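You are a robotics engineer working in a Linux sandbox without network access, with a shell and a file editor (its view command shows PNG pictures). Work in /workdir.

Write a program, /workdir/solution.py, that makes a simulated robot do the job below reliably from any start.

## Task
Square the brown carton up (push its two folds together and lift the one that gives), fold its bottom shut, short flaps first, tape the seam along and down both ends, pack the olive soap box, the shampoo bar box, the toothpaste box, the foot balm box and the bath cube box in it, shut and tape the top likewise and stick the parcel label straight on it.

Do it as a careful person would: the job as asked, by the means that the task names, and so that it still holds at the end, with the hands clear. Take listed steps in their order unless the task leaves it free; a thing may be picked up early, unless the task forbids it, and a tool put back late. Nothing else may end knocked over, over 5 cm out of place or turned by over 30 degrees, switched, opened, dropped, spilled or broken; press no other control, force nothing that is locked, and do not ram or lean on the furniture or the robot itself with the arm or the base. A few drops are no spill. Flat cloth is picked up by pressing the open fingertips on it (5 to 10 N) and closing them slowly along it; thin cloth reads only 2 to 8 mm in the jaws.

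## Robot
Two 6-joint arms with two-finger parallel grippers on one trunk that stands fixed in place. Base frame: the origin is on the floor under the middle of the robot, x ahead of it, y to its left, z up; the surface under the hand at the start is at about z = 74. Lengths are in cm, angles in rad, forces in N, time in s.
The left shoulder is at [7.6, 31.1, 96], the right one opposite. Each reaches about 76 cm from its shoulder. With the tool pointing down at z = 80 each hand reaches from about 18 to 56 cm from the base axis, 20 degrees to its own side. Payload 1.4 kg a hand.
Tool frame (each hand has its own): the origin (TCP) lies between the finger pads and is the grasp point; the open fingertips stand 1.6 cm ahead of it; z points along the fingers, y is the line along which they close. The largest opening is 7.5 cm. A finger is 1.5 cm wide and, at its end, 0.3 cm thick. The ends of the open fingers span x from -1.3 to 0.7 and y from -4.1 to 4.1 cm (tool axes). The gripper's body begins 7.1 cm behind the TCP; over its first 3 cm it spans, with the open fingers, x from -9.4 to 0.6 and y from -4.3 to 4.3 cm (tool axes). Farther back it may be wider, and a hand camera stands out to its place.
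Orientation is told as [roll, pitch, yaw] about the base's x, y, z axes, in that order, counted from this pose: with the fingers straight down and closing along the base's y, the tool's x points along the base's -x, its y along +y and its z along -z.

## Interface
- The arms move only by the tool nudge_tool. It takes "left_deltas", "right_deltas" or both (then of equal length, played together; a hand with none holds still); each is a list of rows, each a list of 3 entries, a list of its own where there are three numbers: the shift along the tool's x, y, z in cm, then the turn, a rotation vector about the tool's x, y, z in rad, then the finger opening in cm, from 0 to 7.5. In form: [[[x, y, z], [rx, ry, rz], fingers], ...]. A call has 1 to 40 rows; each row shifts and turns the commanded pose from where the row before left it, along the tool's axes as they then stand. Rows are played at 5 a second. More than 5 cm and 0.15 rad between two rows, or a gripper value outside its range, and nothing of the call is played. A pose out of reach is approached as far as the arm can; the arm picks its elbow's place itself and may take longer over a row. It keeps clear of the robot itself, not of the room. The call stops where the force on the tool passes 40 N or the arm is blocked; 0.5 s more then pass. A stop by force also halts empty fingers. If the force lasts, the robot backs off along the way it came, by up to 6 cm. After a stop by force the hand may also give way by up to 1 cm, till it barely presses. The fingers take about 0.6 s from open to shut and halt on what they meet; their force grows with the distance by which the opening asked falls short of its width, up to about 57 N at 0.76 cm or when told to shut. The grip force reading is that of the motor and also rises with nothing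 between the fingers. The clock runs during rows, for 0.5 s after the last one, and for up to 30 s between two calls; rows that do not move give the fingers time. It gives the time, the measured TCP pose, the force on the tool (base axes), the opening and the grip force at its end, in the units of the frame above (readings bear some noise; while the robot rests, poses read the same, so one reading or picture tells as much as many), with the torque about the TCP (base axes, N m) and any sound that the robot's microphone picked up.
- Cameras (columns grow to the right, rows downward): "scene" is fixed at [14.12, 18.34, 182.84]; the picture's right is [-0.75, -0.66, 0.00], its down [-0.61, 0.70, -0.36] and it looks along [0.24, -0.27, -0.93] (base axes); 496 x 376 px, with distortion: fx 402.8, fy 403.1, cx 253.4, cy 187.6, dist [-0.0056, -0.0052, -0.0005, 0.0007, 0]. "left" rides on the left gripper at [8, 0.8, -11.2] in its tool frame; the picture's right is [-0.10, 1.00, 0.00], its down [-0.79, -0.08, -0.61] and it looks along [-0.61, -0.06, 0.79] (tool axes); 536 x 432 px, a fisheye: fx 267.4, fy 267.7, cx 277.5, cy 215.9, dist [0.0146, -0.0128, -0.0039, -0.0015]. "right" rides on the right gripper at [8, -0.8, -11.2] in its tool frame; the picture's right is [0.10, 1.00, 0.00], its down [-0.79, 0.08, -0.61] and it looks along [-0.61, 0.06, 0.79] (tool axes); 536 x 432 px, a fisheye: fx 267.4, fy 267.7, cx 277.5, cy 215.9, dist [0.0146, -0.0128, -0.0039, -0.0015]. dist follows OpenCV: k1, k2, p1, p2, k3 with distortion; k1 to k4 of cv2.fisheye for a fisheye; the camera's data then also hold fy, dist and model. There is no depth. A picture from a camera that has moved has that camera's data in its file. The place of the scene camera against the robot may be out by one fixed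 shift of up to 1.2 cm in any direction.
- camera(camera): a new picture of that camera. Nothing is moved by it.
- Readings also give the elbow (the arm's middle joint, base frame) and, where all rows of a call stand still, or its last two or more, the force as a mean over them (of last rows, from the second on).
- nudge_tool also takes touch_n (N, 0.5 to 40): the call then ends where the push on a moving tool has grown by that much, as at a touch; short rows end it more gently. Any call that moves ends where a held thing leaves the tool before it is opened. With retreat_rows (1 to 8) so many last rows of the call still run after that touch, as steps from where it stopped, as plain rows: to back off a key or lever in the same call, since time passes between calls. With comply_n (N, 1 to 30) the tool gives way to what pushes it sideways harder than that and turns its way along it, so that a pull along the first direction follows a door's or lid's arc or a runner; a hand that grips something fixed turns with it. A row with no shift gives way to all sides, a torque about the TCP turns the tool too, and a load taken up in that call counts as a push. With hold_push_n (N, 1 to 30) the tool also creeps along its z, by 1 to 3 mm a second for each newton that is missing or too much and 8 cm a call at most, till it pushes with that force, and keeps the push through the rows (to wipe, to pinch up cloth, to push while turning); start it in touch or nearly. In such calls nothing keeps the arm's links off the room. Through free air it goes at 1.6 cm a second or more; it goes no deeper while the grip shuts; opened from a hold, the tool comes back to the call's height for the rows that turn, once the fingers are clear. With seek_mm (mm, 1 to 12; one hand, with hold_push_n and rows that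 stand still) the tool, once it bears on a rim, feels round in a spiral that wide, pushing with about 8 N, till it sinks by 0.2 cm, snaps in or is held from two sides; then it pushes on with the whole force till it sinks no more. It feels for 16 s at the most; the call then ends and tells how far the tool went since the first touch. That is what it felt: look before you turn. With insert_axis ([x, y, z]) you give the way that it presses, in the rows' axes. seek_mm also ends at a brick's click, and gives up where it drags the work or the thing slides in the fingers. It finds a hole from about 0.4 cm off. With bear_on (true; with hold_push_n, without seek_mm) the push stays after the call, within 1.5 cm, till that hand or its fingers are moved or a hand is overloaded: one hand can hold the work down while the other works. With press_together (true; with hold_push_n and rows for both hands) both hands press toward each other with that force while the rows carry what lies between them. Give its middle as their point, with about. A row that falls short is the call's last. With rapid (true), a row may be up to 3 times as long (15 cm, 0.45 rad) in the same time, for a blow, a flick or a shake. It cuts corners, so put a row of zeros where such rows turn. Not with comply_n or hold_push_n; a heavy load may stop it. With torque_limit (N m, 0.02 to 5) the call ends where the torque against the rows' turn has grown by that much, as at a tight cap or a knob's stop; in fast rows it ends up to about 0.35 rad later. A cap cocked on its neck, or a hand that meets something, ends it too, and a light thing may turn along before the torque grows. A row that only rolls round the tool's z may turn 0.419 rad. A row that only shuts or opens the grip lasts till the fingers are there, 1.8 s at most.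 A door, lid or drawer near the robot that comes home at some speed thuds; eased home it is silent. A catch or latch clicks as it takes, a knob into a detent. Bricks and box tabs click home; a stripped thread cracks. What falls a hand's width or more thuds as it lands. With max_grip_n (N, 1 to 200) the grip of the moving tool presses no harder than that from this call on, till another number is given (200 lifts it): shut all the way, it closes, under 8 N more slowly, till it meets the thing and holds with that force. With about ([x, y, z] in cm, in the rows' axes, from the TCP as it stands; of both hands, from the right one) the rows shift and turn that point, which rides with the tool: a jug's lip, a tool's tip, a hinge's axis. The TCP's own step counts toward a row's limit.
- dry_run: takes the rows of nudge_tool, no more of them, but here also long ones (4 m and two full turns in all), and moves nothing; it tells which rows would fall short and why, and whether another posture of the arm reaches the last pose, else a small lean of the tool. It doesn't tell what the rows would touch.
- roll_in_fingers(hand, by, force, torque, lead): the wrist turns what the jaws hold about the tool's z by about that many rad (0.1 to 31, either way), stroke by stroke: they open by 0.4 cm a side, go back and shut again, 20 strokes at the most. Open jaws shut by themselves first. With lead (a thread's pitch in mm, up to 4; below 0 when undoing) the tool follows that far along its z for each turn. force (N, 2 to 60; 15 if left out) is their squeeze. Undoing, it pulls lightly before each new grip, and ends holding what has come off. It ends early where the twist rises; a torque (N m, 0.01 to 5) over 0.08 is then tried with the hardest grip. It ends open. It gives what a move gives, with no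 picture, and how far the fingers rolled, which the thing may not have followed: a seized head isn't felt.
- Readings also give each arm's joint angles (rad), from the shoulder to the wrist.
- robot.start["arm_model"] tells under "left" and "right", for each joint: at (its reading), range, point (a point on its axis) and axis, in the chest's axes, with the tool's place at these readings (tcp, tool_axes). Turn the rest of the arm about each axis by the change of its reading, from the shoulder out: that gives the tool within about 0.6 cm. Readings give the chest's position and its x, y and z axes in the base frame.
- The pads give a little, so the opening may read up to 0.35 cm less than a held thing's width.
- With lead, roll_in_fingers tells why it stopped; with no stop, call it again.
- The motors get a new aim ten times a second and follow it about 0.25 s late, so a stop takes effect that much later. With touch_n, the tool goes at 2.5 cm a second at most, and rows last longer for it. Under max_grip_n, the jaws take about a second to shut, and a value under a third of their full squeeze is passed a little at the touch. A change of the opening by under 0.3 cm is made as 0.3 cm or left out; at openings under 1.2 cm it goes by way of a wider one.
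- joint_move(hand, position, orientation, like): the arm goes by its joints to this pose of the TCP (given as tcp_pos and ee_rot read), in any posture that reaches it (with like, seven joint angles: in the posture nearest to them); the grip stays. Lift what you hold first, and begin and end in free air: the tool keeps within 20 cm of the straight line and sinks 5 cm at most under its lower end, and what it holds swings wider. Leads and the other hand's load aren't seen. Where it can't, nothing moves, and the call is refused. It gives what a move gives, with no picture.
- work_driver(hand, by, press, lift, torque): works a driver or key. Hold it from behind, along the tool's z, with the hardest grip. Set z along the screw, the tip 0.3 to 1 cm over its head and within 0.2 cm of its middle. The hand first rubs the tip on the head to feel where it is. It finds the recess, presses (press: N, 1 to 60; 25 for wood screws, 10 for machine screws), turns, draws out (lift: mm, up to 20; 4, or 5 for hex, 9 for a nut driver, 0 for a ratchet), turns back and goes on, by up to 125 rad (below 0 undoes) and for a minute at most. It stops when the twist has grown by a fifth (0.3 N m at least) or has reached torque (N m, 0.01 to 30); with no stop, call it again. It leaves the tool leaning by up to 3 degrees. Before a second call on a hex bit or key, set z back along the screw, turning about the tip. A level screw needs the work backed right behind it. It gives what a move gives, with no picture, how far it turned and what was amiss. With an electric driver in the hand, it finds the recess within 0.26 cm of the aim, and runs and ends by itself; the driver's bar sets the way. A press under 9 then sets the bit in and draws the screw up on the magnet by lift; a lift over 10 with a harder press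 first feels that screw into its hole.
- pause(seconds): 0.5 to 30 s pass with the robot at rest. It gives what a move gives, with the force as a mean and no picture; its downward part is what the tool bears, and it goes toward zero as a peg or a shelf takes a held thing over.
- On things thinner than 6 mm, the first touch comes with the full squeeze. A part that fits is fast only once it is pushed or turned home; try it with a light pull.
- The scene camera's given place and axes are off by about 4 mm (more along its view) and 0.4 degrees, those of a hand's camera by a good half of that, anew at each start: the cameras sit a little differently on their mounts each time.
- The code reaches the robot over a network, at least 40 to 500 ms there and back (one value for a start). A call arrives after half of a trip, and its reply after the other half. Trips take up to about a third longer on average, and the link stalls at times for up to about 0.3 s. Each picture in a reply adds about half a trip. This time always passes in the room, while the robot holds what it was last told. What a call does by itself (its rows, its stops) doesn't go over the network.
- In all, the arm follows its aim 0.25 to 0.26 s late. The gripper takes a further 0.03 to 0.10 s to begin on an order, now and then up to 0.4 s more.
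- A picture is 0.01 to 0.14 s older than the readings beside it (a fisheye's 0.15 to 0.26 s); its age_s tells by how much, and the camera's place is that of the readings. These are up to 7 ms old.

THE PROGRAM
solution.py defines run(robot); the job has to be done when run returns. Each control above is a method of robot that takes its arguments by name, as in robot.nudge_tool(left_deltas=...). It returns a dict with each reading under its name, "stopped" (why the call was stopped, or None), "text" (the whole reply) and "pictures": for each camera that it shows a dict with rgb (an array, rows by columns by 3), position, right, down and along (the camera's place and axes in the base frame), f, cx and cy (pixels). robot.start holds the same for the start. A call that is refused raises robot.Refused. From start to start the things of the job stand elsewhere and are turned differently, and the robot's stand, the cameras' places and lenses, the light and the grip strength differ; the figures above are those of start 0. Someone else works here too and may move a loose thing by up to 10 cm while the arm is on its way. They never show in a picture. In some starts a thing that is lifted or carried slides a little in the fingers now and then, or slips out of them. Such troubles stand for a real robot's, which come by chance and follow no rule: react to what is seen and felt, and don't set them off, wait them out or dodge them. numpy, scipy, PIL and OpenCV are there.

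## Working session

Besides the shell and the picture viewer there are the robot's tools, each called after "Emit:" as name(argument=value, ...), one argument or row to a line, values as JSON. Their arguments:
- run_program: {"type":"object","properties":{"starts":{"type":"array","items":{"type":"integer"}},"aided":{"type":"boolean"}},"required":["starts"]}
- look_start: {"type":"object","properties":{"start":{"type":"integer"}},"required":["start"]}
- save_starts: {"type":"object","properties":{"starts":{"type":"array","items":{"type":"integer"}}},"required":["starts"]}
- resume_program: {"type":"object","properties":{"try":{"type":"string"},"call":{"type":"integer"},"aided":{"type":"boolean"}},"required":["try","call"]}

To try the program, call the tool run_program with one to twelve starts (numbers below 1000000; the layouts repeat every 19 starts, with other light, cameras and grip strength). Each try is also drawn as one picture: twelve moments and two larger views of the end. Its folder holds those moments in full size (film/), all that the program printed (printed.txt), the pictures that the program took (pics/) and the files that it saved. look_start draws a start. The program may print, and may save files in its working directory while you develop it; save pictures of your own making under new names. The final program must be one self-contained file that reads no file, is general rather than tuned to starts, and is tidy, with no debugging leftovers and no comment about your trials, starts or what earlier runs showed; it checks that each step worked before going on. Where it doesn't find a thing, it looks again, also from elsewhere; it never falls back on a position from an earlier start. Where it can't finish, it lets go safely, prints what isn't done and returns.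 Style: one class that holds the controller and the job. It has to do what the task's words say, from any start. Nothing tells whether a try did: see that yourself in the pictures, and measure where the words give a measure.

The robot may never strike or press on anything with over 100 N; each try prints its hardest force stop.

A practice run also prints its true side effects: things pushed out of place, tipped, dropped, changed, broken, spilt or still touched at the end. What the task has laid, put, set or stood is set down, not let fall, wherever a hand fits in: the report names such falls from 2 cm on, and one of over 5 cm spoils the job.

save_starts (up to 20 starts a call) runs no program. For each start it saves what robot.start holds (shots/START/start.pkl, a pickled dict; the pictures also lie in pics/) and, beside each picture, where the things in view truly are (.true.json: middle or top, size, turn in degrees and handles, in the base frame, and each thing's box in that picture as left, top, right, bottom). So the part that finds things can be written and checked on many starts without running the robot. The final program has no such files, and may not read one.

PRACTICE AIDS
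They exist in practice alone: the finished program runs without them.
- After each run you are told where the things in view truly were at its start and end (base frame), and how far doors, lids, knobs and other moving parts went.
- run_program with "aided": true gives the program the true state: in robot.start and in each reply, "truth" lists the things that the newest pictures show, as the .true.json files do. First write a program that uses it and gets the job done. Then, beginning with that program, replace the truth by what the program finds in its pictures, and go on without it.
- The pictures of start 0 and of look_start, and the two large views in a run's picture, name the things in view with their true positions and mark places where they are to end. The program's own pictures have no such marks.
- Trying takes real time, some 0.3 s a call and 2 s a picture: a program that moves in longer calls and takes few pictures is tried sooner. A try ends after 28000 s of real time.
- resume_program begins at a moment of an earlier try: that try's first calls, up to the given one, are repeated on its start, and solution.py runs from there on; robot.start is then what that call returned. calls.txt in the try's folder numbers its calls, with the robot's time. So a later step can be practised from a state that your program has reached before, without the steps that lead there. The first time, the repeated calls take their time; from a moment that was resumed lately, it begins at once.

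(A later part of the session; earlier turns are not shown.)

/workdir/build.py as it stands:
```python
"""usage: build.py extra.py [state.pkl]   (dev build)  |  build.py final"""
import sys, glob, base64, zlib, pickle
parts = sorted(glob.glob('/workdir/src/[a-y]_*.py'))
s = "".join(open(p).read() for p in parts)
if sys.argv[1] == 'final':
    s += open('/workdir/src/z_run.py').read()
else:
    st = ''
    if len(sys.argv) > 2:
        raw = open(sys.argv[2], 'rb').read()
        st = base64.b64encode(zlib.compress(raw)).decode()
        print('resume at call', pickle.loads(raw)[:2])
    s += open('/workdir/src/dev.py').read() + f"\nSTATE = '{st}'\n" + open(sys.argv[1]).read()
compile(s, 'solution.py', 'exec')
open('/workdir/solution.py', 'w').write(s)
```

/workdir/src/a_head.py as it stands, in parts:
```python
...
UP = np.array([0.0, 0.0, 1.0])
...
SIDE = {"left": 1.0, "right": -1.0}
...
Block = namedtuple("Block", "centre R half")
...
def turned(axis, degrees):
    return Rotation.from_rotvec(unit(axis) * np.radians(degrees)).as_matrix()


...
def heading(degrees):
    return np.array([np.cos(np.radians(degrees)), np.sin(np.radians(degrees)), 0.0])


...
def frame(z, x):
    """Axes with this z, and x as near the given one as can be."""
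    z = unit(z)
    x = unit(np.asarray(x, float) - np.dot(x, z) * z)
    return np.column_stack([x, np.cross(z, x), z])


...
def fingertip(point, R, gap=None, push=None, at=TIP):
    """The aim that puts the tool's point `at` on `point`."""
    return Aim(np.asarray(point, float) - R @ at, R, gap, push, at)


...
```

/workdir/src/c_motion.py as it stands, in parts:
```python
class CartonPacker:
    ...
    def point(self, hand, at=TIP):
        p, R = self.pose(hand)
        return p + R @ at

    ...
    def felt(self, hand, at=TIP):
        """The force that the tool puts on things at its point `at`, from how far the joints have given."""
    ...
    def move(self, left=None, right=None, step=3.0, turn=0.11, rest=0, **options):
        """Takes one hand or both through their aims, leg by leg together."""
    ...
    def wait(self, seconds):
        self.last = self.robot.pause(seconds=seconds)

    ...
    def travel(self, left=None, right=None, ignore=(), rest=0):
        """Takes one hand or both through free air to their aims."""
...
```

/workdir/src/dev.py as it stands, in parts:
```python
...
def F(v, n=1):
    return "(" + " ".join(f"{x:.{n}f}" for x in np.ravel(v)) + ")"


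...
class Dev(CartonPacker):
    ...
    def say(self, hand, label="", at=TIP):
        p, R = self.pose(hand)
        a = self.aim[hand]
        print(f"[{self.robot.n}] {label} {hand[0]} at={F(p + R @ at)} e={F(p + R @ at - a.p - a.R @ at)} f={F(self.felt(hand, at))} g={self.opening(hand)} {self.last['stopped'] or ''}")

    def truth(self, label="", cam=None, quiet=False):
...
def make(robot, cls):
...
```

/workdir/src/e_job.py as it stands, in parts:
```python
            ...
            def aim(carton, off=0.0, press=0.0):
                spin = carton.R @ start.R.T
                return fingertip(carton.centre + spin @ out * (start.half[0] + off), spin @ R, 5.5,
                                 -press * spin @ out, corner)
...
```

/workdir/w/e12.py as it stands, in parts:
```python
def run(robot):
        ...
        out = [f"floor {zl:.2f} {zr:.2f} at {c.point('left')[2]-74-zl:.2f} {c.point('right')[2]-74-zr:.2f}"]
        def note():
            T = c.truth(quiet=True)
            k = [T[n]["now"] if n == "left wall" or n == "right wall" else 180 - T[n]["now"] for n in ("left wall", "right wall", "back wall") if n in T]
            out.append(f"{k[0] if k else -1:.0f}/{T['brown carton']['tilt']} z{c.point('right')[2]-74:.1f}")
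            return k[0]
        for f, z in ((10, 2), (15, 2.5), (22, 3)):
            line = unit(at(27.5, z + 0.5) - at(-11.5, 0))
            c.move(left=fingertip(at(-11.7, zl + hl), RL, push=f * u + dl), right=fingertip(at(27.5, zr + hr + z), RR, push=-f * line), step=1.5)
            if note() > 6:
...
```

```bash
cd /workdir
cat > w/e18.py <<'E'

def run(robot):
    c, stage = make(robot, Dev)
    t = c.T["brown carton"]
    u = heading(t["yaw"]); v = np.cross(UP, u)
    o = np.array(t["centre"][:2] + [82.35]) + 1.0 * u
    c.blocks["carton"] = [Block(o, np.column_stack([u, UP, -v]), np.array([11.85, 8.35, 13.05]))]
    def A(hand, off, z, press):
        out = -SIDE[hand] * u
        slant, pitch, side = (32, 30, 1) if hand == "left" else (40, 20, -1)
        R = frame(turned(u, -pitch) @ v * np.sin(np.radians(slant)) - out * np.cos(np.radians(slant)), side * out)
        return fingertip(o + out * (11.85 + off) + z * UP, R, 5.5, -press * out, np.array([-1.1 if side > 0 else 0.5, 0, 1.6]))
    c.travel(**{h: A(h, 3, 0, 0) for h in SIDE})
    c.move(**{h: [A(h, 0.0, 0, 0), A(h, 0.0, 0, 8)] for h in SIDE}, step=1.5)
    c.truth("", "scene"); c.truth("", "left"); c.truth("", "right")
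    for z in (0, 1, 2, 3, 4):
        c.move(**{h: A(h, 0.0, z, 8) for h in SIDE}, step=1.0)
        T = c.truth(quiet=True); c.say("left", at=c.aim["left"].at); c.say("right", at=c.aim["right"].at)
        print([(t["centre"], t["now"]) for k, t in sorted(T.items()) if k in ("left wall", "right wall")])
    c.wait(3); T = c.truth(quiet=True)
    print([(t["centre"], t["now"]) for k, t in sorted(T.items()) if k in ("left wall", "right wall")])
    c.truth("", "scene"); c.truth("", "left"); c.truth("", "right")
E
python3 build.py w/e18.py runs/021_start17/state_squared.pkl
```

```text
resume at call (29, 'squared')
```

Emit:
resume_program(
  try="021_start17",
  call=29,
  aided=true,
)

```text
start 17: the program ran to its end; ended at 52 s after 14 calls; force stops 0; side effects: kit carton right is still touched; kit carton left is still touched; picture: runs/031_start17/film.png
truly, at the start (base frame, cm): brown carton middle [44.0, -7.0, 74.2], turned -90.0 degrees; olive soap box middle [37.2, 25.6, 75.5], turned -82.0 degrees; brown carton inside top [39.5, -7.0, 82.3], turned -90.0 degrees; shampoo bar box middle [47.0, 14.9, 75.5], turned 52.0 degrees; toothpaste box middle [51.0, 26.6, 75.5], turned 82.0 degrees; foot balm box middle [61.7, 2.4, 75.8], turned -160.0 degrees; bath cube box middle [64.6, 19.1, 75.6], turned -110.0 degrees; parcel label middle [66.0, -35.0, 81.5], turned -90.0 degrees; brown carton front bottom flap middle [34.9, -7.0, 74.2], turned to 0.0 degrees (shut 90.0, open 0.0); brown carton left bottom flap middle [35.3, -3.5, 74.8], turned to 0.0 degrees (shut 90.0, open 0.0); brown carton back bottom flap middle [34.9, -23.0, 75.1], turned to 0.0 degrees (shut 90.0, open 0.0); brown carton left wall middle [44.0, -3.5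, 74.8], turned to 2.0 degrees (shut 90.0, open 0.0); brown carton back wall middle [44.0, -23.0, 75.1], turned to 178.0 degrees (shut 90.0, open 0.0); brown carton front top flap middle [53.1, -7.0, 74.2], turned to 0.0 degrees (shut 90.0, open 0.0); brown carton left top flap middle [52.7, -3.5, 74.8], turned to 0.0 degrees (shut 90.0, open 0.0); brown carton back top flap middle [53.1, -23.0, 75.1], turned to 0.0 degrees (shut 90.0, open 0.0)
truly, at the end (base frame, cm): brown carton middle [44.2, -5.4, 77.4], turned -88.0 degrees; olive soap box middle [37.2, 25.6, 75.5], turned -82.0 degrees; shampoo bar box middle [47.0, 14.9, 75.5], turned 52.0 degrees; toothpaste box middle [51.0, 26.6, 75.5], turned 82.0 degrees; foot balm box middle [61.7, 2.4, 75.8], turned -160.0 degrees; bath cube box middle [64.6, 19.1, 75.6], turned -110.0 degrees; parcel label middle [66.0, -35.0, 81.5], turned -90.0 degrees; brown carton right wall middle [44.8, -16.9, 85.6], turned to 91.0 degrees (shut 90.0, open 0.0); brown carton left wall middle [43.8, 6.4, 85.6], turned to 91.0 degrees (shut 90.0, open 0.0); brown carton left bottom flap middle [35.1, 6.1, 85.8], turned to -0.0 degrees (shut 90.0, open 0.0); brown carton right bottom flap middle [36.1, -17.3, 85.8], turned to -0.0 degrees (shut 90.0, open 0.0); brown carton right top flap middle [53.5, -16.5, 85.5], turned to -0.0 degrees (shut 90.0, open 0.0); brown carton left top flap middle [52.6, 6.8, 85.5], turned to -0.0 degrees (shut 90.0, open 0.0); brown carton back wall middle [44.5, -5.1, 93.8], turned to 89.0 degrees (shut 90.0, open 0.0); brown carton back bottom flap middle [35.3, -5.5, 94.0], turned to -0.0 degrees (shut 90.0, open 0.0); brown carton back top flap middle [53.6, -4.7, 93.6], turned to -0.0 degrees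 (shut 90.0, open 0.0)
truly, parts that move: brown carton front bottom flap turns from 90 (shut) to 0 (open) degrees: 0 at the start, 0 to 0 on the way, 0 at the end; brown carton left bottom flap turns from 90 (shut) to 0 (open) degrees: 0 at the start, 0 to 0 on the way, -0 at the end; brown carton back bottom flap turns from 90 (shut) to 0 (open) degrees: 0 at the start, 0 to 0 on the way, -0 at the end; brown carton left wall turns from 90 (shut) to 0 (open) degrees: 2 at the start, 2 to 91.3 on the way, 91 at the end; brown carton back wall turns from 90 (shut) to 0 (open) degrees: 178 at the start, 88.7 to 178 on the way, 89 at the end; brown carton front top flap turns from 90 (shut) to 0 (open) degrees: 0 at the start, 0 to 0 on the way, 0 at the end; brown carton left top flap turns from 90 (shut) to 0 (open) degrees: 0 at the start, 0 to 0 on the way, -0 at the end; brown carton back top flap turns from 90 (shut) to 0 (open) degrees: 0 at the start, 0 to 0 on the way, -0 at the end
  T32  wall=91   
  T33  wall=91  ([44.4, -5.4, 74.2], -88.0, 0) 
  T34  wall=91  ([44.4, -5.4, 74.2], -88.0, 0) 
[35]  l at=(43.7 6.0 82.6) e=(-0.4 -0.3 0.2) f=(2.5 -8.8 -1.1) g=5.52 
[35]  r at=(44.9 -17.4 82.7) e=(-0.1 0.1 0.4) f=(0.2 8.1 -0.7) g=5.47 
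[([44.0, 6.4, 82.4], 91.3), ([44.9, -16.9, 82.4], 91.3)]
[36]  l at=(43.7 5.9 83.0) e=(-0.4 -0.3 -0.4) f=(0.3 -6.7 0.4) g=5.52 
[36]  r at=(44.7 -17.3 83.1) e=(-0.3 0.1 -0.3) f=(-0.2 7.7 0.2) g=5.46 
[([43.9, 6.4, 82.7], 91.3), ([44.7, -16.9, 82.7], 91.3)]
[37]  l at=(43.7 6.0 83.9) e=(-0.4 -0.3 -0.5) f=(0.4 -7.0 0.1) g=5.52 
[37]  r at=(44.7 -17.3 84.1) e=(-0.2 0.2 -0.3) f=(-0.6 7.2 0.3) g=5.46 
[([43.8, 6.5, 83.6], 90.9), ([44.7, -16.9, 83.7], 90.9)]
[38]  l at=(43.7 5.9 84.9) e=(-0.4 -0.3 -0.5) f=(-0.1 -6.4 0.6) g=5.52 
[38]  r at=(44.9 -17.3 85.0) e=(-0.1 0.1 -0.3) f=(-0.6 7.1 0.6) g=5.46 
[([43.9, 6.4, 84.6], 91.1), ([44.8, -16.9, 84.6], 91.1)]
[39]  l at=(43.7 6.0 86.0) e=(-0.4 -0.3 -0.4) f=(0.5 -6.9 0.4) g=5.52 
[39]  r at=(44.8 -17.3 86.0) e=(-0.1 0.2 -0.3) f=(-0.7 7.0 0.5) g=5.46 
[([43.8, 6.4, 85.6], 91.0), ([44.8, -16.9, 85.6], 91.0)]
[([43.8, 6.4, 85.6], 91.0), ([44.8, -16.9, 85.6], 91.0)]
  T41  wall=91  ([44.2, -5.4, 77.4], -88.0, 1) 
  T42  wall=91  ([44.2, -5.4, 77.4], -88.0, 1) 
  T43  wall=91  ([44.2, -5.4, 77.4], -88.0, 1)
```

```bash
cd /workdir; python3 - <<'E'
s=open('w/e18.py').read()
s=s.replace("def A(hand, off, z, press):","def A(hand, off, z, press, turn=0):").replace("turned(u, -pitch)","turned(u, -pitch - turn)")
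s=s[:s.index("    for z in (0, 1, 2, 3, 4):")]+'''    def note():
        T = c.truth(quiet=True)
        print(F(c.point("left", c.aim["left"].at)), F(c.felt("left", c.aim["left"].at)), F(c.point("right", c.aim["right"].at)), F(c.felt("right", c.aim["right"].at)), [(t["centre"], t["now"]) for k, t in sorted(T.items()) if k in ("left wall", "right wall")], T["brown carton"]["tilt"])
    c.move(**{h: A(h, 0.0, 9, 8) for h in SIDE}, step=2.0); note()
    for turn in (3, 9, 18, 30, 45, 60, 75, 90):
        c.move(**{h: A(h, 0.0, 9, 8, turn) for h in SIDE}, step=1.0, turn=0.05); note()
        print("   ", F(c.last["left_joint angles"], 2), F(c.last["right_joint angles"], 2))
'''
open('w/e18.py','w').write(s)
E
python3 build.py w/e18.py runs/021_start17/state_squared.pkl
```

```text
resume at call (29, 'squared')
```

Emit:
resume_program(
  try="021_start17",
  call=29,
  aided=true,
)

```text
start 17: the program ran to its end; ended at 57 s after 14 calls; force stops 0; side effects: kit carton back is still touched; picture: runs/032_start17/film.png
truly, at the start (base frame, cm): brown carton middle [44.0, -7.0, 74.2], turned -90.0 degrees; olive soap box middle [37.2, 25.6, 75.5], turned -82.0 degrees; brown carton inside top [39.5, -7.0, 82.3], turned -90.0 degrees; shampoo bar box middle [47.0, 14.9, 75.5], turned 52.0 degrees; toothpaste box middle [51.0, 26.6, 75.5], turned 82.0 degrees; foot balm box middle [61.7, 2.4, 75.8], turned -160.0 degrees; bath cube box middle [64.6, 19.1, 75.6], turned -110.0 degrees; parcel label middle [66.0, -35.0, 81.5], turned -90.0 degrees; brown carton front bottom flap middle [34.9, -7.0, 74.2], turned to 0.0 degrees (shut 90.0, open 0.0); brown carton left bottom flap middle [35.3, -3.5, 74.8], turned to 0.0 degrees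 (shut 90.0, open 0.0); brown carton back bottom flap middle [34.9, -23.0, 75.1], turned to 0.0 degrees (shut 90.0, open 0.0); brown carton left wall middle [44.0, -3.5, 74.8], turned to 2.0 degrees (shut 90.0, open 0.0); brown carton back wall middle [44.0, -23.0, 75.1], turned to 178.0 degrees (shut 90.0, open 0.0); brown carton front top flap middle [53.1, -7.0, 74.2], turned to 0.0 degrees (shut 90.0, open 0.0); brown carton left top flap middle [52.7, -3.5, 74.8], turned to 0.0 degrees (shut 90.0, open 0.0); brown carton back top flap middle [53.1, -23.0, 75.1], turned to 0.0 degrees (shut 90.0, open 0.0)
truly, at the end (base frame, cm): brown carton middle [41.0, -1.2, 74.2], turned -83.0 degrees; olive soap box middle [37.2, 25.6, 75.5], turned -82.0 degrees; shampoo bar box middle [47.0, 15.5, 75.5], turned 53.0 degrees; toothpaste box middle [51.0, 26.6, 75.5], turned 82.0 degrees; foot balm box middle [61.7, 2.4, 75.8], turned -160.0 degrees; bath cube box middle [64.6, 19.1, 75.6], turned -110.0 degrees; parcel label middle [66.0, -35.0, 81.5], turned -90.0 degrees; brown carton back wall middle [41.4, -4.7, 90.1], turned to 102.8 degrees (shut 90.0, open 0.0); brown carton right wall middle [42.6, -14.6, 82.1], turned to 77.2 degrees (shut 90.0, open 0.0); brown carton left wall middle [39.8, 8.6, 82.2], turned to 77.2 degrees (shut 90.0, open 0.0); brown carton back top flap middle [50.5, -3.6, 90.1], turned to 0.2 degrees (shut 90.0, open 0.0); brown carton left top flap middle [48.5, 9.7, 82.2], turned to 0.2 degrees (shut 90.0, open 0.0); brown carton right top flap middle [51.2, -13.5, 82.1], turned to -0.0 degrees (shut 90.0, open 0.0); brown carton right bottom flap middle [33.9, -15.6, 82.1], turned to -0.0 degrees (shut 90.0, open 0.0); brown carton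 back bottom flap middle [32.3, -5.8, 90.1], turned to 0.2 degrees (shut 90.0, open 0.0); brown carton left bottom flap middle [31.1, 7.6, 82.2], turned to -0.0 degrees (shut 90.0, open 0.0)
truly, parts that move: brown carton front bottom flap turns from 90 (shut) to 0 (open) degrees: 0 at the start, 0 to 0.1 on the way, 0.1 at the end; brown carton left bottom flap turns from 90 (shut) to 0 (open) degrees: 0 at the start, 0 to 0 on the way, -0 at the end; brown carton back bottom flap turns from 90 (shut) to 0 (open) degrees: 0 at the start, 0 to 0.2 on the way, 0.2 at the end; brown carton left wall turns from 90 (shut) to 0 (open) degrees: 2 at the start, 2 to 91.3 on the way, 77.2 at the end; brown carton back wall turns from 90 (shut) to 0 (open) degrees: 178 at the start, 88.8 to 178 on the way, 102.8 at the end; brown carton front top flap turns from 90 (shut) to 0 (open) degrees: 0 at the start, 0 to 0 on the way, 0 at the end; brown carton left top flap turns from 90 (shut) to 0 (open) degrees: 0 at the start, 0 to 0.2 on the way, 0.2 at the end; brown carton back top flap turns from 90 (shut) to 0 (open) degrees: 0 at the start, 0 to 0.2 on the way, 0.2 at the end
  T32  wall=91   
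  T33  wall=91  ([44.4, -5.4, 74.2], -88.0, 0) 
  T34  wall=91  ([44.4, -5.4, 74.2], -88.0, 0) 
(43.4 6.0 90.8) (1.5 -8.2 -0.5) (44.8 -17.3 91.0) (-0.4 7.4 -0.0) [([43.5, 6.5, 90.4], 90.0), ([44.8, -16.9, 90.6], 90.0)] 1
(43.4 6.0 90.6) (0.5 -6.9 0.6) (44.8 -17.3 90.9) (-0.2 7.4 0.6) [([43.5, 6.4, 90.1], 89.4), ([44.7, -16.9, 90.5], 89.4)] 5
    (0.37 0.24 0.00 2.56 -0.83 0.90 -1.30) (-0.15 0.45 0.00 2.41 -0.76 0.53 1.44)
(43.0 5.0 91.4) (0.2 -4.6 0.4) (44.4 -16.7 91.1) (-0.7 4.3 1.0) [([41.4, 6.0, 82.6], 66.7), ([46.7, -15.5, 89.9], 66.7)] 19
    (0.38 0.20 0.00 2.51 -0.69 0.85 -1.26) (-0.13 0.41 0.00 2.36 -0.54 0.53 1.40)
(42.7 3.9 92.3) (-0.4 -0.6 0.6) (43.5 -15.9 91.4) (0.4 2.2 0.5) [([40.1, 6.2, 82.2], 55.7), ([44.6, -14.8, 91.1], 55.7)] 23
    (0.37 0.18 0.00 2.40 -0.49 0.77 -1.21) (-0.11 0.39 0.00 2.28 -0.24 0.52 1.36)
(42.8 3.6 93.2) (-0.1 -0.2 -0.6) (43.5 -15.6 92.1) (-0.8 0.3 -0.4) [([39.7, 9.2, 82.3], 81.7), ([42.5, -14.0, 82.3], 81.7)] 0
    (0.35 0.19 0.00 2.25 -0.23 0.70 -1.14) (-0.10 0.39 0.00 2.15 0.10 0.54 1.34)
(43.1 3.6 93.2) (-0.5 0.0 -0.2) (43.7 -15.6 92.3) (0.7 1.1 -0.5) [([39.7, 9.3, 82.3], 81.9), ([42.5, -13.9, 82.3], 81.9)] 0
    (0.33 0.27 0.00 2.04 0.11 0.62 -1.08) (-0.09 0.45 0.00 1.95 0.52 0.58 1.32)
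(43.4 3.7 93.1) (-0.4 0.1 -0.2) (44.1 -15.5 92.4) (-0.3 0.2 -0.3) [([39.7, 9.3, 82.3], 81.9), ([42.5, -13.9, 82.3], 81.9)] 0
    (0.30 0.40 0.00 1.80 0.44 0.54 -1.05) (-0.08 0.56 0.00 1.73 0.88 0.62 1.33)
(43.5 3.7 93.1) (-0.1 -0.3 -0.1) (44.3 -15.5 92.5) (-0.6 0.3 -0.2) [([39.7, 9.3, 82.3], 81.9), ([42.5, -13.9, 82.3], 81.9)] 0
    (0.28 0.57 0.00 1.52 0.81 0.47 -1.05) (-0.08 0.69 0.00 1.52 1.20 0.65 1.35)
(43.8 3.7 93.1) (-0.1 -0.4 -0.2) (44.6 -15.5 92.5) (-0.7 0.5 -0.1) [([39.8, 8.6, 82.2], 77.2), ([42.6, -14.6, 82.1], 77.2)] 0
    (0.26 0.79 0.00 1.20 1.19 0.39 -1.08) (-0.07 0.85 0.00 1.29 1.51 0.69 1.37)
```

```bash
cd /workdir; ls; ls runs | tail -15; wc -l src/*.py
```

```text
build.py
pics
runs
shots
solution.py
src
start0
w
018_start17
019_start17
020_start17
021_start17
022_start17
023_start17
024_start17
025_start17
026_start9
027_start9
028_start9
029_start9
030_start9
031_start17
032_start17
  163 src/a_head.py
  279 src/c_motion.py
   83 src/dev.py
  139 src/e_job.py
  664 total
```

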